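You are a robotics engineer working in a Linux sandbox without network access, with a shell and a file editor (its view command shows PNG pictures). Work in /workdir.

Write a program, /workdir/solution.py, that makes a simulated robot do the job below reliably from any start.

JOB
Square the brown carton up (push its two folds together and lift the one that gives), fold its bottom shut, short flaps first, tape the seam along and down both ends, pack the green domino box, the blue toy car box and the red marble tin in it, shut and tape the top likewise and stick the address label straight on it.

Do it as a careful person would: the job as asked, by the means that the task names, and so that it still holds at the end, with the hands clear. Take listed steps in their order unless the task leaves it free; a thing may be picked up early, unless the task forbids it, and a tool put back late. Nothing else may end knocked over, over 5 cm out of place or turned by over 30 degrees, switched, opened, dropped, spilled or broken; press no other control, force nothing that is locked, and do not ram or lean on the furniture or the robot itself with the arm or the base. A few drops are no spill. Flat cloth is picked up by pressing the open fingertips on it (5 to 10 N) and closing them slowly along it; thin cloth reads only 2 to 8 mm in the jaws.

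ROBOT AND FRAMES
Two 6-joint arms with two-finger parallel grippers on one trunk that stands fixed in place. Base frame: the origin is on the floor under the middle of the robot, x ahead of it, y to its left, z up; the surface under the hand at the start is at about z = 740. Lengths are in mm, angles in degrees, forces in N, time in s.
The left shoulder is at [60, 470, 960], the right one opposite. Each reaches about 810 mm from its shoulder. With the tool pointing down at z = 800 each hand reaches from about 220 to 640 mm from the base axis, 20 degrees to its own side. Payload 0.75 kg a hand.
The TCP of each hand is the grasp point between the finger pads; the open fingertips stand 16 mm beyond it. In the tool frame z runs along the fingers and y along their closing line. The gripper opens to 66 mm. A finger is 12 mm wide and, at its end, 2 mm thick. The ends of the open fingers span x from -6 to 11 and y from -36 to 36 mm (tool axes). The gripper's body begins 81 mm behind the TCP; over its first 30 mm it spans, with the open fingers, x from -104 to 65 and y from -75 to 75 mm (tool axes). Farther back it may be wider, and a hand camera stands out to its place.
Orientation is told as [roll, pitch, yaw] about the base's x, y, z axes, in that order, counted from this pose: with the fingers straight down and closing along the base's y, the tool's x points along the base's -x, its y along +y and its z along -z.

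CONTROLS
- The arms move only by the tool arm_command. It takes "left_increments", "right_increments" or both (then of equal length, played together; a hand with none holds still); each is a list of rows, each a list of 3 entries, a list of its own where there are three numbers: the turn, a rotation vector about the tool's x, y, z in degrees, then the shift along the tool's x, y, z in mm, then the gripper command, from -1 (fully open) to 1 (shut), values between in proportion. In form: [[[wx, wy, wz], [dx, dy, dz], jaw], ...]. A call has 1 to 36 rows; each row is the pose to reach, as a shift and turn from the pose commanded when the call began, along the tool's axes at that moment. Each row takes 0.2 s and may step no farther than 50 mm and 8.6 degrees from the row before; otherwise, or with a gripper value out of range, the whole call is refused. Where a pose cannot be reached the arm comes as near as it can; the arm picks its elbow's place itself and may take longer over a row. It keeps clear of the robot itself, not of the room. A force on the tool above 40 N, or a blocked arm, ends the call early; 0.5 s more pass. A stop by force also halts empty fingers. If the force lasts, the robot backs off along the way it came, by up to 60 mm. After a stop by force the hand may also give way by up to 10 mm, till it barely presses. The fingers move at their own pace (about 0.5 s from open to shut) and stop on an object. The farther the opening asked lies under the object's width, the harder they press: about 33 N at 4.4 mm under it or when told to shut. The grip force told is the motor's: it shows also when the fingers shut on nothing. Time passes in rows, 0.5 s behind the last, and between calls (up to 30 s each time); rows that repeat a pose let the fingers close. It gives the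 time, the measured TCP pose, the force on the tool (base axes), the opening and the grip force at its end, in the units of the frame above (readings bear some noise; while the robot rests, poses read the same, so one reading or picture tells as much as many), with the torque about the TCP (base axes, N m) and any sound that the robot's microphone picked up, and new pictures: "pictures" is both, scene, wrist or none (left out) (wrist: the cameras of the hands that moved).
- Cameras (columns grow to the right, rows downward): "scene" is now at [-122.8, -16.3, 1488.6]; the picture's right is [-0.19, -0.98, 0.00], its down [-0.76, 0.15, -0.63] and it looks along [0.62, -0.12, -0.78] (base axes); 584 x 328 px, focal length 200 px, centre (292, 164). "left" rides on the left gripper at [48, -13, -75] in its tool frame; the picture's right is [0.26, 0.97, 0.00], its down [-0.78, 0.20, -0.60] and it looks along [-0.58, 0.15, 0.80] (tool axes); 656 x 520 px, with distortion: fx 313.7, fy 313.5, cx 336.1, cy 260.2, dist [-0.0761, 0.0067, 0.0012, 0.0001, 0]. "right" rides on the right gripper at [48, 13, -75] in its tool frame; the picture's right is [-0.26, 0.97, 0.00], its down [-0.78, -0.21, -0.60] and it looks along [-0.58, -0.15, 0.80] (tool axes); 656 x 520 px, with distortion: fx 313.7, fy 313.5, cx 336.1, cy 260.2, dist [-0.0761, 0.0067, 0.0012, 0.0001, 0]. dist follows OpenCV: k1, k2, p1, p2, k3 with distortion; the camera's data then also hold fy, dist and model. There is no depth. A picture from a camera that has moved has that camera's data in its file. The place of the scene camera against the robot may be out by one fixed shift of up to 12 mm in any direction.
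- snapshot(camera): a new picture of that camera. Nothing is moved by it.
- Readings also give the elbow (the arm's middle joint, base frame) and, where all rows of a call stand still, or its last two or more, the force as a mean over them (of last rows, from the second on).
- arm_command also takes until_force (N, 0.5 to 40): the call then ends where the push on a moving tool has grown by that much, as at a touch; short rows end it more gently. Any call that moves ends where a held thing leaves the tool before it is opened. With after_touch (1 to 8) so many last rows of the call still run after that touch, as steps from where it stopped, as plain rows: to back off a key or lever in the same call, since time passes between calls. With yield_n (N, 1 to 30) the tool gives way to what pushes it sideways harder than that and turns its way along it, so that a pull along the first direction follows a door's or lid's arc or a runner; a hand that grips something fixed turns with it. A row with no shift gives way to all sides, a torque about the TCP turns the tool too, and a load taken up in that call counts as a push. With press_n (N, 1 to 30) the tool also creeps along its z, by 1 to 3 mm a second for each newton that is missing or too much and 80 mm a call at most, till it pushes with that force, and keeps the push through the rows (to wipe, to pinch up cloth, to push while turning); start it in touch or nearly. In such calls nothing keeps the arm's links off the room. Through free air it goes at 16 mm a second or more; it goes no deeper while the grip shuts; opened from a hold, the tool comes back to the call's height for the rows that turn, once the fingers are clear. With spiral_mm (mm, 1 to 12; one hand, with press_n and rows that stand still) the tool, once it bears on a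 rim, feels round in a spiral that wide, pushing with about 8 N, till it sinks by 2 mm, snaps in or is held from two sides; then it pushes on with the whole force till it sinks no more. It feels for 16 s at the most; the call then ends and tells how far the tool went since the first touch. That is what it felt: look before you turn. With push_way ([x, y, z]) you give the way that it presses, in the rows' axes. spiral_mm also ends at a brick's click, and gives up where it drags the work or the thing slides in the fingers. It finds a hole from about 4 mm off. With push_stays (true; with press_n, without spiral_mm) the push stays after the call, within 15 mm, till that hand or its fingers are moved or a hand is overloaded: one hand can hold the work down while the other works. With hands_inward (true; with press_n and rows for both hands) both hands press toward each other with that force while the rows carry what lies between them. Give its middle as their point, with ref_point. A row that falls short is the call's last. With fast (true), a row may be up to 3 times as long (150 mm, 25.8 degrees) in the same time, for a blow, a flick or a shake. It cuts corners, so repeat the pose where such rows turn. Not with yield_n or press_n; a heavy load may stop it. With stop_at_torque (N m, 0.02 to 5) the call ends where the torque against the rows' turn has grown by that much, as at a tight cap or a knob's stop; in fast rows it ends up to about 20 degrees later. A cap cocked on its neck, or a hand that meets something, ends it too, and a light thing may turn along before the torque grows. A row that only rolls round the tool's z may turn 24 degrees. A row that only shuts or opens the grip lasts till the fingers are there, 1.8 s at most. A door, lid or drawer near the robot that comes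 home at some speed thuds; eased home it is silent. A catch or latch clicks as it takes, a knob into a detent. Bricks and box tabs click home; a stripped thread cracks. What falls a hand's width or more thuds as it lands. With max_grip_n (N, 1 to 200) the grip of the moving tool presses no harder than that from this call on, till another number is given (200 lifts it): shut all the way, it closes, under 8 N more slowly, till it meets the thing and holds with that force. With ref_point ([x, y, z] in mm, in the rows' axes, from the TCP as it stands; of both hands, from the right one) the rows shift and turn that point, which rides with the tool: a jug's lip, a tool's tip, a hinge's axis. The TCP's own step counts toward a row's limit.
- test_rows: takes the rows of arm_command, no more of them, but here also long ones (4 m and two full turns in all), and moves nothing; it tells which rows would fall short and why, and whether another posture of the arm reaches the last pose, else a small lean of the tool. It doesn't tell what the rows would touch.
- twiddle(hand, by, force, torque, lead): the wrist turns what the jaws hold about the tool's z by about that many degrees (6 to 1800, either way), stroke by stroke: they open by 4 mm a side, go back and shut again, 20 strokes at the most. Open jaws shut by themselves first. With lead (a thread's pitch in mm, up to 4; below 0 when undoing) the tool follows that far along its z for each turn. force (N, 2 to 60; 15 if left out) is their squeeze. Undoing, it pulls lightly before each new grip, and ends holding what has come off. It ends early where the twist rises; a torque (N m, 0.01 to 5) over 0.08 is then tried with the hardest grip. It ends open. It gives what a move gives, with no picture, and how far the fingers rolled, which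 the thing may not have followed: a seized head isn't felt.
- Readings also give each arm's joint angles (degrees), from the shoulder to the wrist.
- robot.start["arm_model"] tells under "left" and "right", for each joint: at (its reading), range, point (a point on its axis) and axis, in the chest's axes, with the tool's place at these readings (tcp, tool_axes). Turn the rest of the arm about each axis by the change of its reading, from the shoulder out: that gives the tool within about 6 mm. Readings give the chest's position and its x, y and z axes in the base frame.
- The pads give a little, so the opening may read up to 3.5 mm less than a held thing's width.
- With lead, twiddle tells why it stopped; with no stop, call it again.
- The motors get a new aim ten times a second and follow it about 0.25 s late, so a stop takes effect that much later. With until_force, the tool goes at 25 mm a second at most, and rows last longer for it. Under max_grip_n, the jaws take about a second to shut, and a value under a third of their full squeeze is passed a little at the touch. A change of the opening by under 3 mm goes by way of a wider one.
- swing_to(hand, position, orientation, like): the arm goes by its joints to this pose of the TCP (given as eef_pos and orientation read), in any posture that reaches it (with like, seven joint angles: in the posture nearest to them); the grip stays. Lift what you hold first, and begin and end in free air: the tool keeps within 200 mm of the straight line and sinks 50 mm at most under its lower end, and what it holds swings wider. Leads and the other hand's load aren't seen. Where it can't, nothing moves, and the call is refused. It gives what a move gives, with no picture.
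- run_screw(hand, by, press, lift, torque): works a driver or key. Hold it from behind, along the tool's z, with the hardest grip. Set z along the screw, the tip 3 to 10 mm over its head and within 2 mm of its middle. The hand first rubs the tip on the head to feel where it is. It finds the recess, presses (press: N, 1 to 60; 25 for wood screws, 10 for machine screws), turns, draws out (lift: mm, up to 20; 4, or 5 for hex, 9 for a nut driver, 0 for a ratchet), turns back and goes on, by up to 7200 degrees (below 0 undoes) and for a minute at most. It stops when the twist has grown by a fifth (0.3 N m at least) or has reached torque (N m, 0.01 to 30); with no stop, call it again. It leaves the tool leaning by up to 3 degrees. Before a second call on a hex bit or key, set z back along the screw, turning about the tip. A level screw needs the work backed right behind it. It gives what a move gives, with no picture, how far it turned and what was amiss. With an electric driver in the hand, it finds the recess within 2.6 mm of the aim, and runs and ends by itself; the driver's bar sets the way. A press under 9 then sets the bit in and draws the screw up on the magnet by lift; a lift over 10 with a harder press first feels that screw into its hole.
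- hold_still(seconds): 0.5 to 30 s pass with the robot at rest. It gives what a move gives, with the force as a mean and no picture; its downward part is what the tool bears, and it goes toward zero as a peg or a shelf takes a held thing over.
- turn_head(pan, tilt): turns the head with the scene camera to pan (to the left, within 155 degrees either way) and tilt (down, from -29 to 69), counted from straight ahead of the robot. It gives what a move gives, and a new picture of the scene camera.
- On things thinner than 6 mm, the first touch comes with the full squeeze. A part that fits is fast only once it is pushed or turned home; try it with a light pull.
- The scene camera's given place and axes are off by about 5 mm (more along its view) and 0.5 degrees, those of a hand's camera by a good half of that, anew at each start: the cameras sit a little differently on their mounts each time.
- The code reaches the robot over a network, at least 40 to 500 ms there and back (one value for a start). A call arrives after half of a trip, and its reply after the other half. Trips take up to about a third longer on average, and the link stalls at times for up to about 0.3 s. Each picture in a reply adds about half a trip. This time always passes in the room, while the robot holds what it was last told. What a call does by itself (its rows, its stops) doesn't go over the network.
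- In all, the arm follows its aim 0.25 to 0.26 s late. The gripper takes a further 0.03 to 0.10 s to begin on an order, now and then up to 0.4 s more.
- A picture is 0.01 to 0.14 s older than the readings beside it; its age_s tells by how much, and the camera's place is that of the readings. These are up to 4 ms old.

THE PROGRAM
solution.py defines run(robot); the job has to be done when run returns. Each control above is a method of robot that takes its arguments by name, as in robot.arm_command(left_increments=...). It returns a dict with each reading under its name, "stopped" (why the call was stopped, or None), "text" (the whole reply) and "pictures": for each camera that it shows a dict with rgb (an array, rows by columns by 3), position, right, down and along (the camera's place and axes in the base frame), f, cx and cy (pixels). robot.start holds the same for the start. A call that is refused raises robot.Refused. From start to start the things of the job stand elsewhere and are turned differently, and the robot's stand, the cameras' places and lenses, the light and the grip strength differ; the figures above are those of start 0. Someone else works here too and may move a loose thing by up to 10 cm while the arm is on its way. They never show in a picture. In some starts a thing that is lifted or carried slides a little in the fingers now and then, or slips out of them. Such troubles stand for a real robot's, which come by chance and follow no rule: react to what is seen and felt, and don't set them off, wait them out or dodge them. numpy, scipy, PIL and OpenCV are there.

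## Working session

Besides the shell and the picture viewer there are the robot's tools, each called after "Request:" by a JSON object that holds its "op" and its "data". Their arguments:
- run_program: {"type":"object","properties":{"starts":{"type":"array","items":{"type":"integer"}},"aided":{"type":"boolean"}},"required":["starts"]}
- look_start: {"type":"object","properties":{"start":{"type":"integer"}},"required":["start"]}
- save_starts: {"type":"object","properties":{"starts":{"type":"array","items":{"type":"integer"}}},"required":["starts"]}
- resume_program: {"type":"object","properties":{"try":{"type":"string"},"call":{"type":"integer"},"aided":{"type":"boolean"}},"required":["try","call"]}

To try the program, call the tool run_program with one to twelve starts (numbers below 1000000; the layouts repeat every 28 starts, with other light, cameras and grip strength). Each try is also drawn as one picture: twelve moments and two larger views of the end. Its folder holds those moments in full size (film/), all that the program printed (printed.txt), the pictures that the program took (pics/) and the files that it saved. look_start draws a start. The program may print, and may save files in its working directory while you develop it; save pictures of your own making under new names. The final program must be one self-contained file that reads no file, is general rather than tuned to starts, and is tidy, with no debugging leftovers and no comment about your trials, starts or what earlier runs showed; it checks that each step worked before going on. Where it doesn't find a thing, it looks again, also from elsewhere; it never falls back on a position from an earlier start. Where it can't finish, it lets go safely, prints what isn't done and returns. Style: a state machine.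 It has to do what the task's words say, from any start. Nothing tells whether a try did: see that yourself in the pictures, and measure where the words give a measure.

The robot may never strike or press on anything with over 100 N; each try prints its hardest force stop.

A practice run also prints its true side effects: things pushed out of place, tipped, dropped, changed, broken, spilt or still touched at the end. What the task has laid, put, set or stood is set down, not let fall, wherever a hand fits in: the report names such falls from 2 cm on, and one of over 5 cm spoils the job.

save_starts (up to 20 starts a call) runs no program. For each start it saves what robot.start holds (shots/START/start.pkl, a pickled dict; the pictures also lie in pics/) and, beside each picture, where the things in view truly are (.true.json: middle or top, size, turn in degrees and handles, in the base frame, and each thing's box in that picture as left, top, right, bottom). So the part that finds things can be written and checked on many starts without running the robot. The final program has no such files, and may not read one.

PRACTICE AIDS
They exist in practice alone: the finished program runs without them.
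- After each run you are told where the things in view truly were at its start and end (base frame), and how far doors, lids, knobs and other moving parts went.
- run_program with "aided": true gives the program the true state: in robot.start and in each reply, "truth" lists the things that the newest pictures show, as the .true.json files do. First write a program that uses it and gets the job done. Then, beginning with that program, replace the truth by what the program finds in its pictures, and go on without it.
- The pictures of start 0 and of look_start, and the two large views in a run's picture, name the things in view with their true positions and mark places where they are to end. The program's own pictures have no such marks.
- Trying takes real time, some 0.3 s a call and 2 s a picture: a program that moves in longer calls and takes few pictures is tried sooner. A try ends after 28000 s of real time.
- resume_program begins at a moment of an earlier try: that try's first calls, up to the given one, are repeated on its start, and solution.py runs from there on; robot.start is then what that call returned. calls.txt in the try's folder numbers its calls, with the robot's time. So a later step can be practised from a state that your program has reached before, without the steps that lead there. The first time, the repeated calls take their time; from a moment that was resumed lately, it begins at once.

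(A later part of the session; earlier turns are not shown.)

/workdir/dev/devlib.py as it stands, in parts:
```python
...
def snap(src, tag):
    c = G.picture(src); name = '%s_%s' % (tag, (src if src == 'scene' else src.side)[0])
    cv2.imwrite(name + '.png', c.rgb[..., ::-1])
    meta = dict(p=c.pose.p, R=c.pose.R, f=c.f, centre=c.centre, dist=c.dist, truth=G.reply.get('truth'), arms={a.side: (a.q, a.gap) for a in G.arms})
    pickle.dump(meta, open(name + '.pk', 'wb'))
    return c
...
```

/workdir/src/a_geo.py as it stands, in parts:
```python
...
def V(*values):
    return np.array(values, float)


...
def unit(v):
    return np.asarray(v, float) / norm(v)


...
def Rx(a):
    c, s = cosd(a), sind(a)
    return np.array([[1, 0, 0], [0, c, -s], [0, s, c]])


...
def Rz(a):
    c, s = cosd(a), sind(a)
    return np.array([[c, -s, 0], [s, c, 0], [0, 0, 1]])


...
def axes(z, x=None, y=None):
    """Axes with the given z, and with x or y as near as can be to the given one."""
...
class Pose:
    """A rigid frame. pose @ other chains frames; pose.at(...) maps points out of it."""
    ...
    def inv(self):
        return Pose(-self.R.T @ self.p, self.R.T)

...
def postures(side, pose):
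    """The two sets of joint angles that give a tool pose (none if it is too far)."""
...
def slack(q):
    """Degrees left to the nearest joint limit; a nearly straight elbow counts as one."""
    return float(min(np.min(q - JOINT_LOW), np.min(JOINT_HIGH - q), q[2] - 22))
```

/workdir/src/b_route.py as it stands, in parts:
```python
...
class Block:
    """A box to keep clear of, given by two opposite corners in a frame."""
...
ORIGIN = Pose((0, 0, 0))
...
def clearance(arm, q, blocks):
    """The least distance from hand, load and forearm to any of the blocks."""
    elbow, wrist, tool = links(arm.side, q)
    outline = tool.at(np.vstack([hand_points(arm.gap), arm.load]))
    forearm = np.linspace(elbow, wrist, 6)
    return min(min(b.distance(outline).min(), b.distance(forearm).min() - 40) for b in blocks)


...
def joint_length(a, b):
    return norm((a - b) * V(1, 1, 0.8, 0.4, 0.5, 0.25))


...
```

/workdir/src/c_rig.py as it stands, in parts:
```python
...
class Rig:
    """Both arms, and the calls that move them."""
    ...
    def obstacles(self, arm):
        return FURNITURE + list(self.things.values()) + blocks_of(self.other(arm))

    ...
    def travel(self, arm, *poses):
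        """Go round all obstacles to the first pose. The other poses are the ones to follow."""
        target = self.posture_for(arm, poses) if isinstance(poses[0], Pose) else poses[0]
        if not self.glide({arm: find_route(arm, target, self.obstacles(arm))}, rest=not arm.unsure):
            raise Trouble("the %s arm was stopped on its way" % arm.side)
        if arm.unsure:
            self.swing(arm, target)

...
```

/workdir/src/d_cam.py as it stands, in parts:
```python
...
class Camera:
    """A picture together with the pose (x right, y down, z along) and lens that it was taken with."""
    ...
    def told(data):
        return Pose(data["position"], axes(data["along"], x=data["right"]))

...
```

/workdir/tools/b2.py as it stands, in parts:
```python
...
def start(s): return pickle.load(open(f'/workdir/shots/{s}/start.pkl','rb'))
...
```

```bash
cd /workdir; for f in e7 e8 e9 e10 e11; do echo "#### $f"; cat dev/$f.py; done; for r in 013 015 023 024; do echo == $r; grep -v '^ *$' runs/$r*/printed.txt | cut -c1-150 | head -40; done
```

```text
#### e7
def main(robot):
    g = resumed(robot); L, R = g.arms
    T = truth()
    def trial(al, zl, ar, zr, face='x', F=30):
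        T = tr(); C = Pose(V(*T['c']['centre'][:2], 740), Rz(T['c']['yaw'])); u = C.R[:, 0]
        def lean(a, s):
            z = C.R @ V(s * sind(a), 0, -cosd(a))
            return axes(z, x=-s * u) if face == 'x' else axes(z, y=-u)
        tl = lambda uu, z: tip(C.at(uu, 0, z), lean(al, 1)); trr = lambda uu, z: tip(C.at(uu, 0, z), lean(ar, -1))
        h = 6 if face == 'x' else 2
        g.move({L: tl(-140, 25), R: trr(310, 25)}); g.move({L: tl(-135, zl), R: trr(305, zr)}, step=6); g.settle(L, R)
        g.move({L: tl(-120 - h, zl), R: trr(290 + h, zr)}, step=4)
        ok = g.run({L: [L.q_goal] * 8, R: [R.q_goal] * 8}, push={L: F * u, R: -F * u})
        out = '%s: ' % [al, zl, ar, zr, face, F] + ' tips %s %s F %.0f %.0f th %s' % (C.local(L.pose.at(0, 0, 16)), C.local(R.pose.at(0, 0, 16)), L.force @ u, R.force @ u, tr()['c left wall']['now'])
        if ok:
            g.move({R: R.goal + V(0, 0, 20) - 1 * u}, step=4)
            out += ' lifted th %s z %s' % (tr()['c left wall']['now'], tr()['c']['centre'][2])
        print(out)
        if ok: g.move({R: R.goal - V(0, 0, 20) + 1 * u}, step=6)
        g.run({L: [L.q_goal] * 3, R: [R.q_goal] * 3}, push={L: 0 * u, R: 0 * u})
        g.move({L: [L.goal + -12 * u, L.goal + V(0, 0, 40) - 14 * u], R: [R.goal + 12 * u, R.goal + V(0, 0, 40) + 14 * u]})
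        if not ok: g.swing(L, L.q_goal); g.swing(R, R.q_goal)
    for t in [(23, -1, 23, 2, 'y', 30), (23, -1, 23, 2, 'y', 20), (23, -1, 23, 2, 'y', 12), (19, -1, 19, 2, 'y', 28), (27, -1, 27, 2, 'y', 28), (27, -1, 19, 2, 'y', 28), (19, -1, 27, 2, 'y', 28), (15, -1, 15, 2, 'y', 28), (31, -1, 31, 2, 'y', 28), (23, -1, 23, 6, 'y', 28),
              (14, 0, 14, 2, 'x', 20), (14, 0, 14, 2, 'x', 12), (10, 0, 10, 2, 'x', 28), (18, 0, 18, 2, 'x', 28), (18, 0, 10, 2, 'x', 28), (10, 0, 18, 2, 'x', 28)]:
        trial(*t)
#### e8
def main(robot):
    g = resumed(robot); L, R = g.arms
    T = truth(); C = Pose(V(*T['c']['centre'][:2], 740), Rz(T['c']['yaw'])); u = C.R[:, 0]
    def lean(a, s): return axes(C.R @ V(s * sind(a), 0, -cosd(a)), x=-s * u)
    def rep(tag):
        T = tr(); print(tag, '#%d' % g.calls, 'tips %s %s F %s %s' % (C.local(L.pose.at(0, 0, 16)), C.local(R.pose.at(0, 0, 16)), (L.force @ C.R).round(), (R.force @ C.R).round()), T['c']['centre'], T['c']['yaw'], angles(T))
    for th, F in ((18, 22), (25, 16), (32, 12), (40, 9), (50, 7), (60, 5), (70, 4), (80, 3)):
        al = np.clip(14 + (th - 25) * .8, 14, 44)
        g.move({L: tip(C.at(-120 - 6 * cosd(al), 0, 9 * sind(al) - 1.5), lean(al, 1)), R: tip(C.at(120 + 170 * cosd(th) + 3.5 * sind(th) + 6, 0, 170 * sind(th) - 5), lean(14, -1))}, step=6, spin=2, push={L: F * u, R: -F * u})
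        rep('th %d' % th)
    snap('scene', 'a')
    for k in range(6):
        g.move({R: R.goal + 12 * u}, step=4, push={R: 0 * u}); rep('back')
    g.move({R: R.goal + 30 * u + V(0, 0, 30)}); rep('off'); g.call('hold_still', seconds=10); rep('wait')
    snap('scene', 'b')
#### e9
def main(robot):
    g = resumed(robot); L, R = g.arms
    T = truth(); C = Pose(V(*T['c']['centre'][:2], 740), Rz(-91)); u = C.R[:, 0]
    def rep(tag):
        T = tr(); print(tag, '#%d' % g.calls, 'tip %s %.0f' % (C.local(R.pose.at(0, 0, 16)), C.local(L.pose.at(0, 0, 16))[0]), C.local(T['c']['centre']), T['c']['yaw'], T['c right wall']['now'])
    def vb(th, depth, back=0):
        el = np.interp(th, (20, 78, 90, 135), (28, 45, 45, 56))
        Rt = axes(C.R @ V(-cosd(el), 0, -sind(el)), x=-C.R[:, 1])
        r = (170 * sind(th) + 3.5 - depth - 66 * cosd(el) + 3.5 * cosd(th)) / sind(th) if th >= 78 else np.interp(th, (20, 78), (152, 122))
        low = V(120 + r * cosd(th) + 3.5 * sind(th) + back, 0, 3.5 + r * sind(th) - 3.5 * cosd(th) - np.interp(th, (20, 36), (6, 0)))
        return tip(C.at(low + 33 * V(-sind(el), 0, cosd(el))), Rt)
    g.grip({R: OPEN})
    g.move({R: vb(20, -5, 50) + V(0, 0, 60), L: L.goal + 3 * u}); g.move({R: vb(20, -5, 50)}); g.move({R: [vb(20, -5, 5), vb(21, 0)]}, step=5); rep('in'); snap(R, 'a')
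    LR = axes(C.R @ V(sind(46), 0, -cosd(46)), x=-C.R[:, 1]); C0 = C
    print([postures('left', tip(C.at(-50, 0, 4), LR @ Rz(k)))[0] for k in (0, 180)], L.q)
    L0 = L.goal; Lt = L0.at(0, 0, 16)
    for th, s, k in ((30, 50, 0), (45, 100, 0), (60, 100, 1), (75, 100, 1), (88, 100, 1)):
        C = C0 + s * u
        g.move({R: vb(th, 4), L: tip(C.at(-120, 0, 4), LR) if k else L0 + s * u}, step=6, spin=5); rep('th %d' % th)
    g.settle(R); rep('settled'); g.move({R: vb(90, 11)}, step=3); rep('press'); snap('scene', 'a')
    g.move({L: L.goal - 35 * u + V(0, 0, 5)}, step=8); rep('left back'); g.move({L: L.goal - 20 * u + V(0, 0, 100)}); g.glide({L: V(30, 0, 90, 0, 90, 30)}); rep('left away')
    if tr()['c right wall']['now'] < 80: return
    th0 = 90
    for top in (105, 115, 125, 135):
        g.move({R: [vb(th, np.interp(th, (90, 115), (11, 6))) for th in np.linspace(th0, top, 12)]}, step=8); rep('top %d' % top)
        if abs(tr()['c right wall']['now'] - top) > 12: break
        g.move({R: vb(top, -3)}, step=3, push={R: V(0, 0, 0)}); rep('  eased')
        for th in range(top - 10, 84, -10):
            g.move({R: vb(th, -3)}, step=8); rep('  back %d' % th); th0 = th
            if tr()['c right wall']['now'] > th + 6: break
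        if tr()["c right wall"]["now"] < th0 + 6: g.move({R: vb(th0, 10)}, step=3); continue
        g.move({R: R.goal + V(0, 0, 15)}); th0 = tr()['c right wall']['now']; C = Pose(V(*tr()['c']['centre'][:2], 740), C.R); g.move({R: vb(th0, -10)}); g.move({R: vb(th0, 10)}, step=3)
    snap('scene', 'b')
#### e10
def main(robot):
    g = resumed(robot); L, R = g.arms
    truth(); C = cpose(); u = C.R[:, 0]
    g.move({R: R.goal + 12 * u + V(0, 0, 14)}, step=3); rep('off'); g.move({R: R.goal + 50 * u + V(0, 0, 30)}); g.call('hold_still', seconds=8); rep('rest')
    truth(); C = cpose(); u = C.R[:, 0]
    B = Pose(C.at(0, -18, 88), C.R)
    def hand(s, B, out, tilt):   # s=-1 left
        return tip(B.at(s * (123.75 + out + 6 * sind(tilt)), 0, 0), axes(B.R @ V(-s * cosd(tilt), 0, -sind(tilt)), x=B.R @ V(0, 0, -1)))
    both = lambda B, out, tilt: {L: hand(-1, B, out, tilt), R: hand(1, B, out, tilt)}
    g.grip({L: jaw_for(40), R: jaw_for(40)})
    P = both(B, 30, 30)
    print([postures(a.side, P[a]) for a in g.arms], [postures(a.side, p) for a, p in both(Pose(B.p + V(0, 0, 66), B.R @ Rx(-90)), 0, 0).items()])
    g.move({R: R.goal + V(0, -30, 50)})
    g.glide({a: [q for q in postures(a.side, P[a] + V(0, 0, 120))][0] for a in g.arms}); g.move(P); g.settle(L, R); show('beside', L, R)
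    g.move(both(B, 0, 30), step=5); g.run({L: [L.q_goal] * 3, R: [R.q_goal] * 3}, push={L: 8 * u, R: -8 * u}); rep('squeezed'); show('', L, R)
    g.move(both(B + V(0, 0, 70), 0, 0), step=10, spin=4); rep('up')
    path = [both(Pose(B.p + V(0, 0, 70 + 40 * min(1, a / 30)), B.R @ Rx(-a)), 0, 0) for a in range(10, 91, 10)]
    g.move({a: [p[a] for p in path] for a in g.arms}, spin=5); rep('turned'); show('', L, R); snap('scene', 'a')
    B2 = Pose(B.p + V(0, 0, 64), B.R @ Rx(-90))
    g.move(both(B2, 0, 0), step=6); rep('down'); show('', L, R)
    g.run({L: [L.q_goal] * 2, R: [R.q_goal] * 2}, push={L: 0 * u, R: 0 * u}); g.move(both(B2, 40, 0), step=8); rep('free'); snap('scene', 'b'); snap(L, 'b'); snap(R, 'b')
    print(tr())
#### e11
def main(robot):
    g = resumed(robot); L, R = g.arms
    truth(); K = kpose(); u = K.R[:, 0]; repk('start')
    def sq(s, B, out): return tip(B.at(s * (123.75 + out), 0, 153), axes(B.R @ V(-s, 0, 0), x=B.R @ V(0, -1, 0)))
    two = lambda B, out: {L: sq(-1, B, out), R: sq(1, B, out)}
    g.move(two(K, 0), step=8); g.run({L: [L.q_goal] * 3, R: [R.q_goal] * 3}, push={L: 8 * u, R: -8 * u})
    K2 = Pose((370, -60, 740), Rz(-90))
    g.move(two(K + 15 * UP, 0), step=8); g.move(two(K2 + 15 * UP, 0)); g.move(two(K2 - 2 * UP, 0), step=5)
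    g.run({L: [L.q_goal] * 2, R: [R.q_goal] * 2}, push={L: 0 * u, R: 0 * u}); g.move(two(K2, 40), step=10)
    truth(); K = kpose(); u = K.R[:, 0]; repk('moved')
    def hand(s, phi, r=62, off=0):
        lean = np.interp(phi, (0, 90, 135), (32, 22, 8))
        n = V(s * cosd(phi), 0, sind(phi))
        p = V(s * 122, 0, 183) + r * V(-s * sind(phi), 0, cosd(phi)) + n * (1.75 + off + 6 * abs(cosd(phi + lean)))
        return tip(K.at(p), axes(K.R @ V(-s * sind(lean), 0, -cosd(lean)), x=-s * u))
    both = lambda *a, **k: {L: hand(-1, *a, **k), R: hand(1, *a, **k)}
    g.move({L: L.goal + V(0, 10, 80), R: R.goal + V(0, -10, 80)}, jaws={L: [SHUT], R: [SHUT]})
    P = both(0, off=25); g.glide({a: goto(a, P[a]) for a in g.arms}); g.settle(L, R); show('beside', L, R)
    def sweep(a, b, off=0):
        path = [both(p, off=off) for p in np.linspace(a, b, int(abs(b - a) / 7.5) + 2)]
        g.move({arm: [p[arm] for p in path] for arm in g.arms})
    g.move(both(0, off=3), step=8); at = 0
    for top in (45, 90, 110, 122, 135):
        sweep(at, top); repk('top %d' % top)
        at = max(0, top - 70); sweep(top, at, 3); repk('  rest'); g.call('hold_still', seconds=5); repk('  5s')
    snap('scene', 'a')
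== 013
['stopped', 'text', 'taken', 'truth', 'pictures']
trial [14, 0, 14, 2, 'x']:  tips [-124.6   -3.     2.7] [291.2   1.9   3.2] F [-29.  -2.   6.] [25. -5.  2.] th 2.1 lifted th 12.1 z 742.0
== 015
th 18 #16 tips [-123.4   -3.1    1.9] [284.4   2.6  52.9] F [-8.  9.  4.] [15. -2. -1.] [426.0, -65.0, 742.0] -90.0 bw=160 lw=20 rw=20
th 25 #17 tips [-123.    -3.2    2.1] [277.1   2.9  72.8] F [-6.  6.  0.] [10. -1. -1.] [426.0, -65.0, 742.0] -90.0 bw=153 lw=27 rw=27
th 32 #18 tips [-123.    -3.5    3.6] [267.1   0.8  89.8] F [-2.  6.  1.] [ 7. -0. -2.] [425.0, -65.0, 742.0] -90.0 bw=146 lw=34 rw=34
th 40 #19 tips [-123.4   -3.3    4.5] [253.8  -0.5 107.1] F [-2.  4. -1.] [ 4. -1. -4.] [425.0, -64.0, 743.0] -90.0 bw=139 lw=41 rw=41
th 50 #20 tips [-123.9   -3.2    5. ] [234.7   0.2 129. ] F [ 0.  5. -0.] [ 3.  0. -4.] [425.0, -63.0, 745.0] -90.0 bw=130 lw=50 rw=50
th 60 #21 tips [-123.5   -3.5    6.7] [212.4   0.1 146.6] F [-2.  0.  5.] [ 2. -1. -3.] [424.0, -63.0, 746.0] -90.0 bw=120 lw=60 rw=60
th 70 #22 tips [-123.8   -3.4    6.7] [187.2   0.5 156.8] F [-2. -1.  6.] [ 5. -6.  1.] [425.0, -63.0, 745.0] -90.0 bw=110 lw=70 rw=70
th 80 #23 tips [-123.9   -3.3    6.6] [159.1  -0.3 164.6] F [-1. -0.  7.] [ 5. -6.  0.] [425.0, -64.0, 745.0] -90.0 bw=100 lw=80 rw=80
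back #25 tips [-124.    -4.1    6.4] [173.9   1.2 163.9] F [-2. -1.  8.] [-3.  6. -1.] [425.0, -63.0, 747.0] -90.0 bw=106 lw=74 rw=74
back #26 tips [-124.    -4.1    6.4] [185.6   0.9 163.6] F [-2. -2. 10.] [-2.  6. -0.] [425.0, -63.0, 749.0] -90.0 bw=111 lw=69 rw=69
back #27 tips [-123.8   -4.     6.5] [197.1   1.5 163.8] F [-2. -2.  9.] [-3.  7. -2.] [425.0, -63.0, 751.0] -90.0 bw=117 lw=63 rw=63
back #28 tips [-123.8   -4.     6.5] [208.8   2.1 163.2] F [-2. -1.  9.] [-2.  6. -2.] [425.0, -63.0, 754.0] -90.0 bw=123 lw=57 rw=57
back #29 tips [-123.7   -4.3    6.6] [219.9   0.6 163.4] F [-1. -0.  8.] [-2.  5. -0.] [423.0, -68.0, 742.0] -91.0 bw=160 ft=0 lw=20 rw=20
back #30 tips [-123.3   -3.8    7.1] [232.    0.2 164.1] F [-1. -1.  9.] [-2.  6. -2.] [423.0, -68.0, 742.0] -91.0 bw=160 ft=0 lw=20 rw=20
off #31 tips [-123.3   -3.8    7.1] [262.7  -0.  193.6] F [-2. -1.  8.] [-0. -0. -5.] [423.0, -68.0, 742.0] -91.0 bw=160 ft=0 lw=20 rw=20
wait #32 tips [-123.9   -3.6    6.4] [264.4   1.2 196.3] F [-1. -1.  8.] [-0.  2. -1.] [423.0, -68.0, 742.0] -91.0 bw=160 ft=0 lw=20 rw=20
== 023
in #37 tip [248.3   1.9  78.2] -121 [1. 0. 2.] -91.0 20.2
[array([ 41.7,  52. ,  80.7,  70.6,  35.3, -15.5]), array([ 41.7,  52. ,  80.7,  70.6,  35.3, 164.5])] [  35.5   45.3   93.8   73.4   36.8 -114.6]
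th 30 #39 tip [233.4   1.  100.8] -121 [ 2.  -0.1  2. ] -91.0 30.3
th 45 #40 tip [204.8   1.8 127.8] -123 [1.  0.8 2. ] -91.0 44.8
th 60 #41 tip [170.5  -0.7 140.2] -122 [1.  0.8 3. ] -91.0 58.2
th 75 #42 tip [136.1   3.2 147. ] -122 [1.  1.8 2. ] -91.0 74.4
th 88 #43 tip [111.5   6.1 156.1] -122 [0.9 3.8 4. ] -90.0 85.0
settled #46 tip [101.8   0.8 152.3] -122 [1.  1.8 2. ] -91.0 90.6
press #47 tip [ 97.1   1.2 152.6] -122 [1.  1.8 2. ] -91.0 92.8
left back #49 tip [ 96.4   1.3 152.4] -155 [1.  1.8 2. ] -91.0 92.7
left away #51 tip [ 95.7   0.9 152.4] -452 [1.  1.8 2. ] -91.0 92.9
top 105 #52 tip [ 61.7   1.8 146.7] -455 [-1.   2.7  2. ] -91.0 106.9
  eased #53 tip [ 64.3  -2.1 149.7] -455 [-1.   1.7  3. ] -91.0 106.2
  back 95 #54 tip [ 87.6  -2.6 153.1] -455 [-1.   1.7  3. ] -91.0 97.8
  back 85 #55 tip [110.4  -2.5 154.2] -456 [-1.   1.7  3. ] -91.0 89.9
top 115 #57 tip [ 40.4  -0.1 137.7] -456 [-1.   1.7  2. ] -91.0 117.0
  eased #58 tip [ 42.1  -3.2 139.1] -456 [ 0.  -0.3  2. ] -91.0 116.6
  back 105 #59 tip [ 63.9  -3.8 147.1] -456 [ 0.  -0.3  2. ] -91.0 107.9
  back 95 #60 tip [ 87.5  -3.8 152.3] -456 [ 0.  -0.3  2. ] -91.0 98.9
  back 85 #61 tip [110.2  -3.7 153.6] -456 [ 0.  -0.3  2. ] -91.0 85.6
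top 125 #63 tip [ 19.9   3.3 130.5] -456 [-11.1   7.6   2. ] -91.0 122.4
  eased #64 tip [ 23.4  -4.1 122.8] -456 [2.  2.8 2. ] -92.0 127.6
  back 115 #65 tip [ 41.7  -4.4 137.5] -456 [-0.1  3.7  2. ] -91.0 117.6
  back 105 #66 tip [ 63.9  -5.  146.3] -456 [-0.1  3.7  2. ] -91.0 108.7
  back 95 #67 tip [ 87.1  -4.4 151.7] -456 [-0.1  3.7  2. ] -91.0 100.1
  back 85 #68 tip [108.3  -4.2 153.5] -456 [-0.1  3.7  2. ] -91.0 92.4
top 135 #72 tip [ 14.8   1.8 108. ] -455 [2.9 6.1 2. ] -91.0 135.0
  eased #73 tip [  8.1  -3.2 109.3] -455 [-2.1  3.   2. ] -91.0 134.9
  back 125 #74 tip [ 22.1  -5.1 122.9] -455 [-3.1  2.9  2. ] -91.0 127.2
  back 115 #75 tip [ 42.3  -4.7 136.7] -455 [-3.1  2.9  2. ] -91.0 117.9
  back 105 #76 tip [ 64.1  -3.6 146.5] -455 [-3.1  2.9  2. ] -91.0 109.1
  back 95 #77 tip [ 86.6  -4.  151.6] -455 [-3.1  2.9  2. ] -91.0 100.6
  back 85 #78 tip [109.4  -3.6 153.2] -455 [-3.1  2.9  2. ] -91.0 92.9
== 024
off #80 [427.0, -161.0, 742.0] [-91.0, 0] bw=93 fb=1 lw=87 rw=87
rest #82 [427.0, -161.0, 742.0] [-91.0, 0] bw=93 fb=1 lw=87 rw=87
[[array([  39. ,   41.2,   93.3,   91.4,   43.1, -124.6]), array([ 39. ,  41.2,  93.3, -88.6, -43.1,  55.4])], [array([  -5.7,   28.3,  121.8,   70.2,
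beside #90 t175 l [410.8  10.  834.5] e [-1.1  0.1 -1.5] [ 0.1 -0.1 -0.1] q [  39   41   94   92   43 -125] F [ 6 -3 -5] gap 40.2
beside #90 t175 r [ 407.1 -331.   837.1] e [1.1 0.2 1.1] [ 0.3 -0.3 -0. ] q [  -6   28  122   70   67 -147] F [ 0  1 -4] gap 40.0
squeezed #92 [427.0, -159.0, 742.0] [-91.0, 0] bw=92 fb=1 lw=88 rw=88
 #92 t178 l [411.8 -21.  837.8] e [ 0.4 -0.9  1.8] [ 0.1 -0.5 -0. ] q [  42   44   88   90   41 -120] F [-4 10  4] gap 40.1
 #92 t178 r [ 407.2 -300.7  835.9] e [ 0.7  0.6 -0.1] [-0.2  0.2 -0.2] q [  -1   28  122   74   64 -146] F [ 2 -8 -3] gap 40.0
up #93 [426.0, -158.0, 809.0] [-91.0, 1] bw=92 fb=1 lw=88 rw=88
turned #94 [322.0, -156.0, 922.0] [-92.0, 91] bw=91 fb=1 lw=89 rw=89
 #94 t186 l [413.4 -18.8 935.9] e [ 1.9  2.2 -2.1] [ 0.5 -0.1  0.5] q [ 39  41  93 119  63 -51] F [ 4  3 -3] gap 40.2
 #94 t186 r [ 407.1 -301.7  938.3] e [ 0.6 -1.3  0.3] [ 0.3  0.1 -0.2] q [ -5  28 122  87  92 -60] F [ 2 -6 -5] gap 40.5
down #96 [323.0, -158.0, 876.0] [-91.0, 90] bt=2 bw=90 fb=1 lw=90 rw=90
 #96 t189 l [414.1 -19.  893.4] e [2.7 2.  1.4] [ 0.1 -0.7  0.3] q [ 39  47  91 121  66 -56] F [-4 12  3] gap 40.2
 #96 t189 r [ 407.7 -300.6  892.9] e [ 1.2 -0.2  0.9] [ 0.1 -0.5  0.1] q [ -5  36 120  86  92 -67] F [-6 -8  6] gap 40.6
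free #98 [324.0, -158.0, 876.0] [-91.0, 90] bt=2 bw=90 fb=1 lw=90 rw=90
{'c': {'name': 'brown carton', 'centre': [324.0, -158.0, 876.0], 'size': [240.0, 101.0, 4.0], 'yaw': -91.0, 'tilt': 90, 'foot_top_z': [826.0, 927.0]},
```

```bash
cd /workdir; cat > dev/e40.py <<'E'
VIEWS = [(-14, -15, 111, 65, 81, 25), (10, 32, 102, 93, 75, -43), (32, 37, 60, 44, 60, 85), (73, 46, 51, -33, 72, 42), (60, 60, 39, -63, 100, -4), (76, 57, 48, -85, 101, -94), (68, 41, 61, -49, 42, -146), (73, 0, 148, -111, 58, 36), (30, -15, 125, -12, 23, -106)]
def view(g, arm, eye, target):
    z = unit(np.subtract(target, eye)); best = None
    for spin in range(0, 360, 15):
        P = Pose(eye, axes(z, x=V(0.01, 1, 0.013)) @ Rz(spin) @ Rx(-16)) @ arm.mount.inv()
        for q in postures(arm.side, P)[:1]:
            if slack(q) > 6 and q[4] > 15 and clearance(arm, q, g.obstacles(arm)) > 25:
                c = joint_length(q, V(q[0], q[1], q[2], 0, 70, 0))
                if best is None or c < best[0]: best = c, q
    g.travel(arm, best[1])
def main(robot):
    global G
    g = G = Rig(robot); g.head = Pose((0, 0, 0)); L, R = g.arms; PARK = V(0, 0, 90, 0, 85, 0)
    for a in g.arms: a.mount = a.as_read.inv() @ Camera.told(robot.start['pictures'][a.side])
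    g.things['clutter'] = Block(ORIGIN, (0, -800, 0), (1000, 800, 825)); g.things['leaflet'] = Block(ORIGIN, (690, -500, 0), (1000, 400, 1030))
    for a in g.arms: g.travel(a, PARK)
    snap('scene', 'first'); T = dict(SEEN)
    for a in g.arms:
        for i, q in enumerate(VIEWS): g.travel(a, V(*q)); snap(a, 'cal%d' % i)
        g.travel(a, PARK)
    T = dict(SEEN); c = V(*T['brown carton']['centre']) + V(0, -85, 0)
    def at(n): return V(*T[n]['centre'])
    view(g, L, c + V(-110, 170, 330), c); snap(L, 'flat')
    for n, tag in (('green domino box', 'dom'), ('blue toy car box', 'car'), ('address label', 'lab')):
        view(g, L, at(n) + V(-70, 30, 230), at(n)); snap(L, tag)
    g.travel(L, PARK)
    view(g, R, c + V(-110, -170, 330), c); snap(R, 'flat')
    for n, tag in (('red tape gun', 'gun'), ('red marble tin', 'tin')):
        view(g, R, at(n) + V(-70 if tag == 'gun' else -20, 0, 260), at(n)); snap(R, tag)
    pickle.dump(SEEN, open('truth.pk', 'wb')); print(g.clock)
E
tools/mk e40.py
```

```text
built 21:25:14
```

Request:
{"op": "run_program", "data": {"starts": [0,7,8,12,22,25], "aided": true}}

```text
start 0: the program ran to its end; ended at 115 s after 56 calls; force stops 0; side effects: none; picture: runs/061_start0/film.png
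truly, at the start (base frame, mm): brown carton middle [419.0, -63.0, 742.0], turned -74.0 degrees; green domino box middle [451.0, 163.0, 758.0], turned 131.0 degrees; brown carton inside top [376.0, -76.0, 828.0], turned -74.0 degrees; blue toy car box middle [504.0, 304.0, 760.0], turned 11.0 degrees; red marble tin middle [321.0, -396.0, 766.0], turned -101.0 degrees; address label middle [606.0, 181.0, 815.0], turned -103.0 degrees; brown carton back bottom flap middle [377.0, -253.0, 752.0], turned to 0.0 degrees (shut 90.0, open 0.0); brown carton back wall middle [467.0, -226.0, 752.0], turned to 178.0 degrees (shut 90.0, open 0.0); brown carton left wall middle [409.0, -30.0, 749.0], turned to 2.0 degrees (shut 90.0, open 0.0); brown carton left bottom flap middle [323.0, -55.0, 749.0], turned to 0.0 degrees (shut 90.0, open 0.0); brown carton front bottom flap middle [329.0, -90.0, 742.0], turned to 0.0 degrees (shut 90.0, open 0.0); brown carton left top flap middle [496.0, -4.0, 749.0], turned to 0.0 degrees (shut 90.0, open 0.0); brown carton back top flap middle [557.0, -200.0, 752.0], turned to 0.0 degrees (shut 90.0, open 0.0); brown carton front top flap middle [509.0, -37.0, 742.0], turned to 0.0 degrees (shut 90.0, open 0.0); label feeder middle [638.0, 174.0, 777.0], turned -103.0 degrees; red tape gun middle [549.0, -453.0, 769.0], turned -7.0 degrees
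truly, at the end (base frame, mm): green domino box middle [451.0, 163.0, 758.0], turned 131.0 degrees; brown carton inside top [376.0, -76.0, 828.0], turned -74.0 degrees; blue toy car box middle [504.0, 304.0, 760.0], turned 11.0 degrees; red marble tin middle [321.0, -396.0, 766.0], turned -101.0 degrees; address label middle [606.0, 181.0, 815.0], turned -103.0 degrees; brown carton back bottom flap middle [377.0, -253.0, 752.0], turned to 0.0 degrees (shut 90.0, open 0.0); brown carton back wall middle [467.0, -226.0, 752.0], turned to 178.0 degrees (shut 90.0, open 0.0); red tape gun middle [549.0, -453.0, 769.0], turned -7.0 degrees; brown carton back top flap middle [557.0, -200.0, 752.0], turned to 0.0 degrees (shut 90.0, open 0.0); brown carton front bottom flap middle [329.0, -90.0, 742.0], turned to 0.0 degrees (shut 90.0, open 0.0); brown carton left bottom flap middle [323.0, -55.0, 749.0], turned to 0.0 degrees (shut 90.0, open 0.0); brown carton left wall middle [409.0, -30.0, 749.0], turned to 2.0 degrees (shut 90.0, open 0.0); brown carton front top flap middle [509.0, -37.0, 742.0], turned to 0.0 degrees (shut 90.0, open 0.0)
truly, parts that move: brown carton back bottom flap turns from 90 (shut) to 0 (open) degrees: 0 at the start, 0 to 0 on the way, 0 at the end; brown carton back wall turns from 90 (shut) to 0 (open) degrees: 178 at the start, 178 to 178 on the way, 178 at the end; brown carton left wall turns from 90 (shut) to 0 (open) degrees: 2 at the start, 2 to 2 on the way, 2 at the end; brown carton left bottom flap turns from 90 (shut) to 0 (open) degrees: 0 at the start, 0 to 0 on the way, 0 at the end; brown carton front bottom flap turns from 90 (shut) to 0 (open) degrees: 0 at the start, 0 to 0 on the way, 0 at the end; brown carton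 left top flap turns from 90 (shut) to 0 (open) degrees: 0 at the start, 0 to 0 on the way, 0 at the end; brown carton back top flap turns from 90 (shut) to 0 (open) degrees: 0 at the start, 0 to 0 on the way, 0 at the end; brown carton front top flap turns from 90 (shut) to 0 (open) degrees: 0 at the start, 0 to 0 on the way, 0 at the end

start 7: the program ran to its end; ended at 135 s after 56 calls; force stops 0; side effects: none; picture: runs/061_start7/film.png
truly, at the start (base frame, mm): brown carton middle [426.0, -65.0, 742.0], turned -90.0 degrees; green domino box middle [370.0, 183.0, 758.0], turned 28.0 degrees; brown carton inside top [381.0, -65.0, 828.0], turned -90.0 degrees; blue toy car box middle [471.0, 357.0, 760.0], turned -71.0 degrees; red marble tin middle [294.0, -446.0, 766.0], turned -81.0 degrees; address label middle [579.0, 170.0, 815.0], turned -119.0 degrees; brown carton front bottom flap middle [332.0, -65.0, 742.0], turned to 0.0 degrees (shut 90.0, open 0.0); brown carton left bottom flap middle [336.0, -29.0, 749.0], turned to 0.0 degrees (shut 90.0, open 0.0); brown carton back bottom flap middle [332.0, -234.0, 752.0], turned to 0.0 degrees (shut 90.0, open 0.0); brown carton left wall middle [426.0, -30.0, 749.0], turned to 2.0 degrees (shut 90.0, open 0.0); brown carton back wall middle [425.0, -235.0, 752.0], turned to 178.0 degrees (shut 90.0, open 0.0); brown carton front top flap middle [520.0, -65.0, 742.0], turned to 0.0 degrees (shut 90.0, open 0.0); brown carton left top flap middle [516.0, -30.0, 749.0], turned to 0.0 degrees (shut 90.0, open 0.0); brown carton back top flap middle [519.0, -235.0, 752.0], turned to 0.0 degrees (shut 90.0, open 0.0); label feeder middle [607.0, 154.0, 777.0], turned -119.0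 degrees; red tape gun middle [521.0, -446.0, 769.0], turned -10.0 degrees
truly, at the end (base frame, mm): brown carton middle [426.0, -65.0, 742.0], turned -90.0 degrees; green domino box middle [370.0, 183.0, 758.0], turned 28.0 degrees; brown carton inside top [381.0, -65.0, 828.0], turned -90.0 degrees; blue toy car box middle [471.0, 357.0, 760.0], turned -71.0 degrees; red marble tin middle [294.0, -446.0, 766.0], turned -81.0 degrees; address label middle [579.0, 170.0, 815.0], turned -119.0 degrees; brown carton right bottom flap middle [335.0, -270.0, 745.0], turned to -0.0 degrees (shut 90.0, open 0.0); brown carton back bottom flap middle [332.0, -234.0, 752.0], turned to 0.0 degrees (shut 90.0, open 0.0); brown carton right wall middle [425.0, -270.0, 745.0], turned to 2.0 degrees (shut 90.0, open 0.0); red tape gun middle [521.0, -446.0, 769.0], turned -10.0 degrees; brown carton back wall middle [425.0, -235.0, 752.0], turned to 178.0 degrees (shut 90.0, open 0.0); brown carton right top flap middle [515.0, -270.0, 745.0], turned to -0.0 degrees (shut 90.0, open 0.0); brown carton back top flap middle [519.0, -235.0, 752.0], turned to 0.0 degrees (shut 90.0, open 0.0); brown carton front bottom flap middle [332.0, -65.0, 742.0], turned to 0.0 degrees (shut 90.0, open 0.0)
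truly, parts that move: brown carton front bottom flap turns from 90 (shut) to 0 (open) degrees: 0 at the start, 0 to 0 on the way, 0 at the end; brown carton left bottom flap turns from 90 (shut) to 0 (open) degrees: 0 at the start, 0 to 0 on the way, 0 at the end; brown carton back bottom flap turns from 90 (shut) to 0 (open) degrees: 0 at the start, 0 to 0 on the way, 0 at the end; brown carton left wall turns from 90 (shut) to 0 (open) degrees: 2 at the start, 2 to 2 on the way, 2 at the end; brown carton back wall turns from 90 (shut) to 0 (open) degrees: 178 at the start, 178 to 178 on the way, 178 at the end; brown carton front top flap turns from 90 (shut) to 0 (open) degrees: 0 at the start, 0 to 0 on the way, 0 at the end; brown carton left top flap turns from 90 (shut) to 0 (open) degrees: 0 at the start, 0 to 0 on the way, 0 at the end; brown carton back top flap turns from 90 (shut) to 0 (open) degrees: 0 at the start, 0 to 0 on the way, 0 at the end

start 8: the program ran to its end; ended at 119 s after 56 calls; force stops 0; side effects: none; picture: runs/061_start8/film.png
truly, at the start (base frame, mm): brown carton middle [384.0, -123.0, 742.0], turned -91.0 degrees; green domino box middle [378.0, 278.0, 758.0], turned -40.0 degrees; brown carton inside top [339.0, -123.0, 828.0], turned -91.0 degrees; blue toy car box middle [327.0, 170.0, 760.0], turned -7.0 degrees; red marble tin middle [260.0, -470.0, 766.0], turned -90.0 degrees; address label middle [473.0, 140.0, 815.0], turned -90.0 degrees; brown carton back wall middle [382.0, -293.0, 752.0], turned to 178.0 degrees (shut 90.0, open 0.0); brown carton back top flap middle [476.0, -294.0, 752.0], turned to 0.0 degrees (shut 90.0, open 0.0); brown carton back bottom flap middle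 [289.0, -292.0, 752.0], turned to 0.0 degrees (shut 90.0, open 0.0); label feeder middle [506.0, 140.0, 777.0], turned -90.0 degrees; brown carton front top flap middle [478.0, -124.0, 742.0], turned to 0.0 degrees (shut 90.0, open 0.0); brown carton left wall middle [384.0, -88.0, 749.0], turned to 2.0 degrees (shut 90.0, open 0.0); brown carton left top flap middle [474.0, -89.0, 749.0], turned to 0.0 degrees (shut 90.0, open 0.0); brown carton left bottom flap middle [294.0, -87.0, 749.0], turned to 0.0 degrees (shut 90.0, open 0.0); brown carton front bottom flap middle [290.0, -123.0, 742.0], turned to 0.0 degrees (shut 90.0, open 0.0); red tape gun middle [419.0, -516.0, 769.0], turned 10.0 degrees
truly, at the end (base frame, mm): brown carton middle [384.0, -123.0, 742.0], turned -91.0 degrees; green domino box middle [378.0, 278.0, 758.0], turned -40.0 degrees; brown carton inside top [339.0, -123.0, 828.0], turned -91.0 degrees; blue toy car box middle [327.0, 170.0, 760.0], turned -7.0 degrees; red marble tin middle [260.0, -470.0, 766.0], turned -90.0 degrees; address label middle [473.0, 140.0, 815.0], turned -90.0 degrees; red tape gun middle [419.0, -516.0, 769.0], turned 10.0 degrees; brown carton right bottom flap middle [292.0, -328.0, 745.0], turned to -0.0 degrees (shut 90.0, open 0.0); brown carton back bottom flap middle [289.0, -292.0, 752.0], turned to 0.0 degrees (shut 90.0, open 0.0); brown carton right wall middle [382.0, -329.0, 745.0], turned to 2.0 degrees (shut 90.0, open 0.0); brown carton back wall middle [382.0, -293.0, 752.0], turned to 178.0 degrees (shut 90.0, open 0.0); brown carton right top flap middle [472.0, -329.0, 745.0], turned to -0.0 degrees (shut 90.0, open 0.0); brown carton back top flap middle [476.0, -294.0, 752.0],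 turned to 0.0 degrees (shut 90.0, open 0.0); brown carton front bottom flap middle [290.0, -123.0, 742.0], turned to 0.0 degrees (shut 90.0, open 0.0); brown carton left bottom flap middle [294.0, -87.0, 749.0], turned to 0.0 degrees (shut 90.0, open 0.0); label feeder middle [506.0, 140.0, 777.0], turned -90.0 degrees
truly, parts that move: brown carton back wall turns from 90 (shut) to 0 (open) degrees: 178 at the start, 178 to 178 on the way, 178 at the end; brown carton back top flap turns from 90 (shut) to 0 (open) degrees: 0 at the start, 0 to 0 on the way, 0 at the end; brown carton back bottom flap turns from 90 (shut) to 0 (open) degrees: 0 at the start, 0 to 0 on the way, 0 at the end; brown carton front top flap turns from 90 (shut) to 0 (open) degrees: 0 at the start, 0 to 0 on the way, 0 at the end; brown carton left wall turns from 90 (shut) to 0 (open) degrees: 2 at the start, 2 to 2 on the way, 2 at the end; brown carton left top flap turns from 90 (shut) to 0 (open) degrees: 0 at the start, 0 to 0 on the way, 0 at the end; brown carton left bottom flap turns from 90 (shut) to 0 (open) degrees: 0 at the start, 0 to 0 on the way, 0 at the end; brown carton front bottom flap turns from 90 (shut) to 0 (open) degrees: 0 at the start, 0 to 0 on the way, 0 at the end

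start 12: the program ran to its end; ended at 122 s after 56 calls; force stops 0; side effects: none; picture: runs/061_start12/film.png
truly, at the start (base frame, mm): brown carton middle [470.0, -27.0, 742.0], turned -74.0 degrees; green domino box middle [436.0, 154.0, 758.0], turned -171.0 degrees; brown carton inside top [427.0, -40.0, 828.0], turned -74.0 degrees; blue toy car box middle [429.0, 312.0, 760.0], turned -133.0 degrees; red marble tin middle [387.0, -405.0, 766.0], turned -72.0 degrees; address label middle [672.0, 203.0, 815.0], turned -75.0 degrees; brown carton front bottom flap middle [380.0, -53.0, 742.0], turned to 0.0 degrees (shut 90.0, open 0.0); brown carton left bottom flap middle [374.0, -19.0, 749.0], turned to 0.0 degrees (shut 90.0, open 0.0); brown carton back bottom flap middle [428.0, -217.0, 752.0], turned to 0.0 degrees (shut 90.0, open 0.0); brown carton left wall middle [460.0, 7.0, 749.0], turned to 2.0 degrees (shut 90.0, open 0.0); brown carton back wall middle [518.0, -190.0, 752.0], turned to 178.0 degrees (shut 90.0, open 0.0); brown carton left top flap middle [547.0, 32.0, 749.0], turned to 0.0 degrees (shut 90.0, open 0.0); brown carton front top flap middle [560.0, -1.0, 742.0], turned to 0.0 degrees (shut 90.0, open 0.0); brown carton back top flap middle [608.0, -164.0, 752.0], turned to 0.0 degrees (shut 90.0, open 0.0)
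truly, at the end (base frame, mm): brown carton middle [470.0, -27.0, 742.0], turned -74.0 degrees; green domino box middle [436.0, 154.0, 758.0], turned -171.0 degrees; brown carton inside top [427.0, -40.0, 828.0], turned -74.0 degrees; blue toy car box middle [429.0, 312.0, 760.0], turned -133.0 degrees; red marble tin middle [387.0, -405.0, 766.0], turned -72.0 degrees; address label middle [672.0, 203.0, 815.0], turned -75.0 degrees; brown carton right bottom flap middle [441.0, -249.0, 745.0], turned to -0.0 degrees (shut 90.0, open 0.0); brown carton back bottom flap middle [428.0, -217.0, 752.0], turned to 0.0 degrees (shut 90.0, open 0.0); red tape gun middle [581.0, -487.0, 769.0], turned 29.0 degrees; brown carton right wall middle [528.0, -224.0, 745.0], turned to 2.0 degrees (shut 90.0, open 0.0); brown carton back wall middle [518.0, -190.0, 752.0], turned to 178.0 degrees (shut 90.0, open 0.0); brown carton right top flap middle [614.0, -199.0, 745.0], turned to -0.0 degrees (shut 90.0, open 0.0); brown carton back top flap middle [608.0, -164.0, 752.0], turned to 0.0 degrees (shut 90.0, open 0.0); brown carton front bottom flap middle [380.0, -53.0, 742.0], turned to 0.0 degrees (shut 90.0, open 0.0); brown carton left bottom flap middle [374.0, -19.0, 749.0], turned to 0.0 degrees (shut 90.0, open 0.0)
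truly, parts that move: brown carton front bottom flap turns from 90 (shut) to 0 (open) degrees: 0 at the start, 0 to 0 on the way, 0 at the end; brown carton left bottom flap turns from 90 (shut) to 0 (open) degrees: 0 at the start, 0 to 0 on the way, 0 at the end; brown carton back bottom flap turns from 90 (shut) to 0 (open) degrees: 0 at the start, 0 to 0 on the way, 0 at the end; brown carton left wall turns from 90 (shut) to 0 (open) degrees: 2 at the start, 2 to 2 on the way, 2 at the end; brown carton back wall turns from 90 (shut) to 0 (open) degrees: 178 at the start, 178 to 178 on the way, 178 at the end; brown carton left top flap turns from 90 (shut) to 0 (open) degrees: 0 at the start, 0 to 0 on the way, 0 at the end; brown carton front top flap turns from 90 (shut) to 0 (open) degrees: 0 at the start, 0 to 0 on the way, 0 at the end; brown carton back top flap turns from 90 (shut) to 0 (open) degrees: 0 at the start, 0 to 0 on the way, 0 at the end

start 22: the program ran to its end; ended at 127 s after 56 calls; force stops 0; side effects: none; picture: runs/061_start22/film.png
truly, at the start (base frame, mm): brown carton middle [395.0, -69.0, 742.0], turned -68.0 degrees; green domino box middle [337.0, 212.0, 758.0], turned 74.0 degrees; brown carton inside top [354.0, -86.0, 828.0], turned -68.0 degrees; blue toy car box middle [405.0, 358.0, 760.0], turned 138.0 degrees; red marble tin middle [311.0, -384.0, 766.0], turned -68.0 degrees; address label middle [530.0, 257.0, 815.0], turned -104.0 degrees; brown carton left top flap middle [465.0, -2.0, 749.0], turned to 0.0 degrees (shut 90.0, open 0.0); label feeder middle [562.0, 249.0, 777.0], turned -104.0 degrees; brown carton left bottom flap middle [298.0, -71.0, 749.0], turned to 0.0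 degrees (shut 90.0, open 0.0); brown carton front bottom flap middle [308.0, -105.0, 742.0], turned to 0.0 degrees (shut 90.0, open 0.0); brown carton left wall middle [381.0, -36.0, 749.0], turned to 2.0 degrees (shut 90.0, open 0.0); brown carton front top flap middle [482.0, -33.0, 742.0], turned to 0.0 degrees (shut 90.0, open 0.0); brown carton back bottom flap middle [373.0, -262.0, 752.0], turned to 0.0 degrees (shut 90.0, open 0.0); brown carton back wall middle [460.0, -226.0, 752.0], turned to 178.0 degrees (shut 90.0, open 0.0); brown carton back top flap middle [546.0, -190.0, 752.0], turned to 0.0 degrees (shut 90.0, open 0.0); leaflet middle [761.0, 23.0, 873.0], turned -88.0 degrees
truly, at the end (base frame, mm): green domino box middle [337.0, 212.0, 758.0], turned 74.0 degrees; brown carton inside top [354.0, -86.0, 828.0], turned -68.0 degrees; blue toy car box middle [405.0, 358.0, 760.0], turned 138.0 degrees; red marble tin middle [311.0, -384.0, 766.0], turned -68.0 degrees; address label middle [530.0, 257.0, 815.0], turned -104.0 degrees; brown carton back bottom flap middle [373.0, -262.0, 752.0], turned to 0.0 degrees (shut 90.0, open 0.0); brown carton back wall middle [460.0, -226.0, 752.0], turned to 178.0 degrees (shut 90.0, open 0.0); red tape gun middle [551.0, -433.0, 769.0], turned 2.0 degrees; brown carton front bottom flap middle [308.0, -105.0, 742.0], turned to 0.0 degrees (shut 90.0, open 0.0); brown carton back top flap middle [546.0, -190.0, 752.0], turned to 0.0 degrees (shut 90.0, open 0.0); brown carton left bottom flap middle [298.0, -71.0, 749.0], turned to 0.0 degrees (shut 90.0, open 0.0); label feeder middle [562.0, 249.0, 777.0], turned -104.0 degrees; brown carton left wall middle [381.0, -36.0, 749.0], turned to 2.0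 degrees (shut 90.0, open 0.0); brown carton front top flap middle [482.0, -33.0, 742.0], turned to 0.0 degrees (shut 90.0, open 0.0)
truly, parts that move: brown carton left top flap turns from 90 (shut) to 0 (open) degrees: 0 at the start, 0 to 0 on the way, 0 at the end; brown carton left bottom flap turns from 90 (shut) to 0 (open) degrees: 0 at the start, 0 to 0 on the way, 0 at the end; brown carton front bottom flap turns from 90 (shut) to 0 (open) degrees: 0 at the start, 0 to 0 on the way, 0 at the end; brown carton left wall turns from 90 (shut) to 0 (open) degrees: 2 at the start, 2 to 2 on the way, 2 at the end; brown carton front top flap turns from 90 (shut) to 0 (open) degrees: 0 at the start, 0 to 0 on the way, 0 at the end; brown carton back bottom flap turns from 90 (shut) to 0 (open) degrees: 0 at the start, 0 to 0 on the way, 0 at the end; brown carton back wall turns from 90 (shut) to 0 (open) degrees: 178 at the start, 178 to 178 on the way, 178 at the end; brown carton back top flap turns from 90 (shut) to 0 (open) degrees: 0 at the start, 0 to 0 on the way, 0 at the end

start 25: the program ran to its end; ended at 115 s after 56 calls; force stops 0; side effects: none; picture: runs/061_start25/film.png
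truly, at the start (base frame, mm): green domino box middle [492.0, 203.0, 758.0], turned 16.0 degrees; brown carton inside top [460.0, -45.0, 828.0], turned -90.0 degrees; blue toy car box middle [572.0, 318.0, 760.0], turned 139.0 degrees; red marble tin middle [410.0, -420.0, 766.0], turned -90.0 degrees; address label middle [623.0, 190.0, 815.0], turned -90.0 degrees; brown carton back bottom flap middle [411.0, -215.0, 752.0], turned to 0.0 degrees (shut 90.0, open 0.0); brown carton front bottom flap middle [411.0, -45.0, 742.0], turned to 0.0 degrees (shut 90.0, open 0.0); brown carton left bottom flap middle [415.0, -10.0, 749.0], turned to 0.0 degrees (shut 90.0, open 0.0); brown carton back wall middle [505.0, -215.0, 752.0], turned to 178.0 degrees (shut 90.0, open 0.0); brown carton left wall middle [505.0, -10.0, 749.0], turned to 2.0 degrees (shut 90.0, open 0.0); brown carton back top flap middle [599.0, -215.0, 752.0], turned to 0.0 degrees (shut 90.0, open 0.0); brown carton front top flap middle [599.0, -45.0, 742.0], turned to 0.0 degrees (shut 90.0, open 0.0); brown carton left top flap middle [595.0, -10.0, 749.0], turned to 0.0 degrees (shut 90.0, open 0.0)
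truly, at the end (base frame, mm): brown carton middle [505.0, -45.0, 742.0], turned -90.0 degrees; green domino box middle [492.0, 203.0, 758.0], turned 16.0 degrees; brown carton inside top [460.0, -45.0, 828.0], turned -90.0 degrees; blue toy car box middle [572.0, 318.0, 760.0], turned 139.0 degrees; red marble tin middle [410.0, -420.0, 766.0], turned -90.0 degrees; address label middle [623.0, 190.0, 815.0], turned -90.0 degrees; red tape gun middle [569.0, -466.0, 769.0], turned 10.0 degrees; brown carton right bottom flap middle [415.0, -250.0, 745.0], turned to -0.0 degrees (shut 90.0, open 0.0); brown carton right wall middle [505.0, -250.0, 745.0], turned to 2.0 degrees (shut 90.0, open 0.0); brown carton back bottom flap middle [411.0, -215.0, 752.0], turned to 0.0 degrees (shut 90.0, open 0.0); brown carton back wall middle [505.0, -215.0, 752.0], turned to 178.0 degrees (shut 90.0, open 0.0); brown carton right top flap middle [595.0, -250.0, 745.0], turned to -0.0 degrees (shut 90.0, open 0.0); brown carton back top flap middle [599.0, -215.0, 752.0], turned to 0.0 degrees (shut 90.0, open 0.0); brown carton front bottom flap middle [411.0, -45.0, 742.0], turned to 0.0 degrees (shut 90.0, open 0.0)
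truly, parts that move: brown carton back bottom flap turns from 90 (shut) to 0 (open) degrees: 0 at the start, 0 to 0 on the way, 0 at the end; brown carton front bottom flap turns from 90 (shut) to 0 (open) degrees: 0 at the start, 0 to 0 on the way, 0 at the end; brown carton left bottom flap turns from 90 (shut) to 0 (open) degrees: 0 at the start, 0 to 0 on the way, 0 at the end; brown carton back wall turns from 90 (shut) to 0 (open) degrees: 178 at the start, 178 to 178 on the way, 178 at the end; brown carton left wall turns from 90 (shut) to 0 (open) degrees: 2 at the start, 2 to 2 on the way, 2 at the end; brown carton back top flap turns from 90 (shut) to 0 (open) degrees: 0 at the start, 0 to 0 on the way, 0 at the end; brown carton front top flap turns from 90 (shut) to 0 (open) degrees: 0 at the start, 0 to 0 on the way, 0 at the end; brown carton left top flap turns from 90 (shut) to 0 (open) degrees: 0 at the start, 0 to 0 on the way, 0 at the end
```

```bash
cd /workdir; for d in runs/061*; do echo $d; grep -v '^ *$' $d/printed.txt | cut -c1-200; done
```

```text
runs/061_start0
114.9
runs/061_start12
121.4
runs/061_start22
127.0
runs/061_start25
114.8
runs/061_start7
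134.0
runs/061_start8
118.4
```

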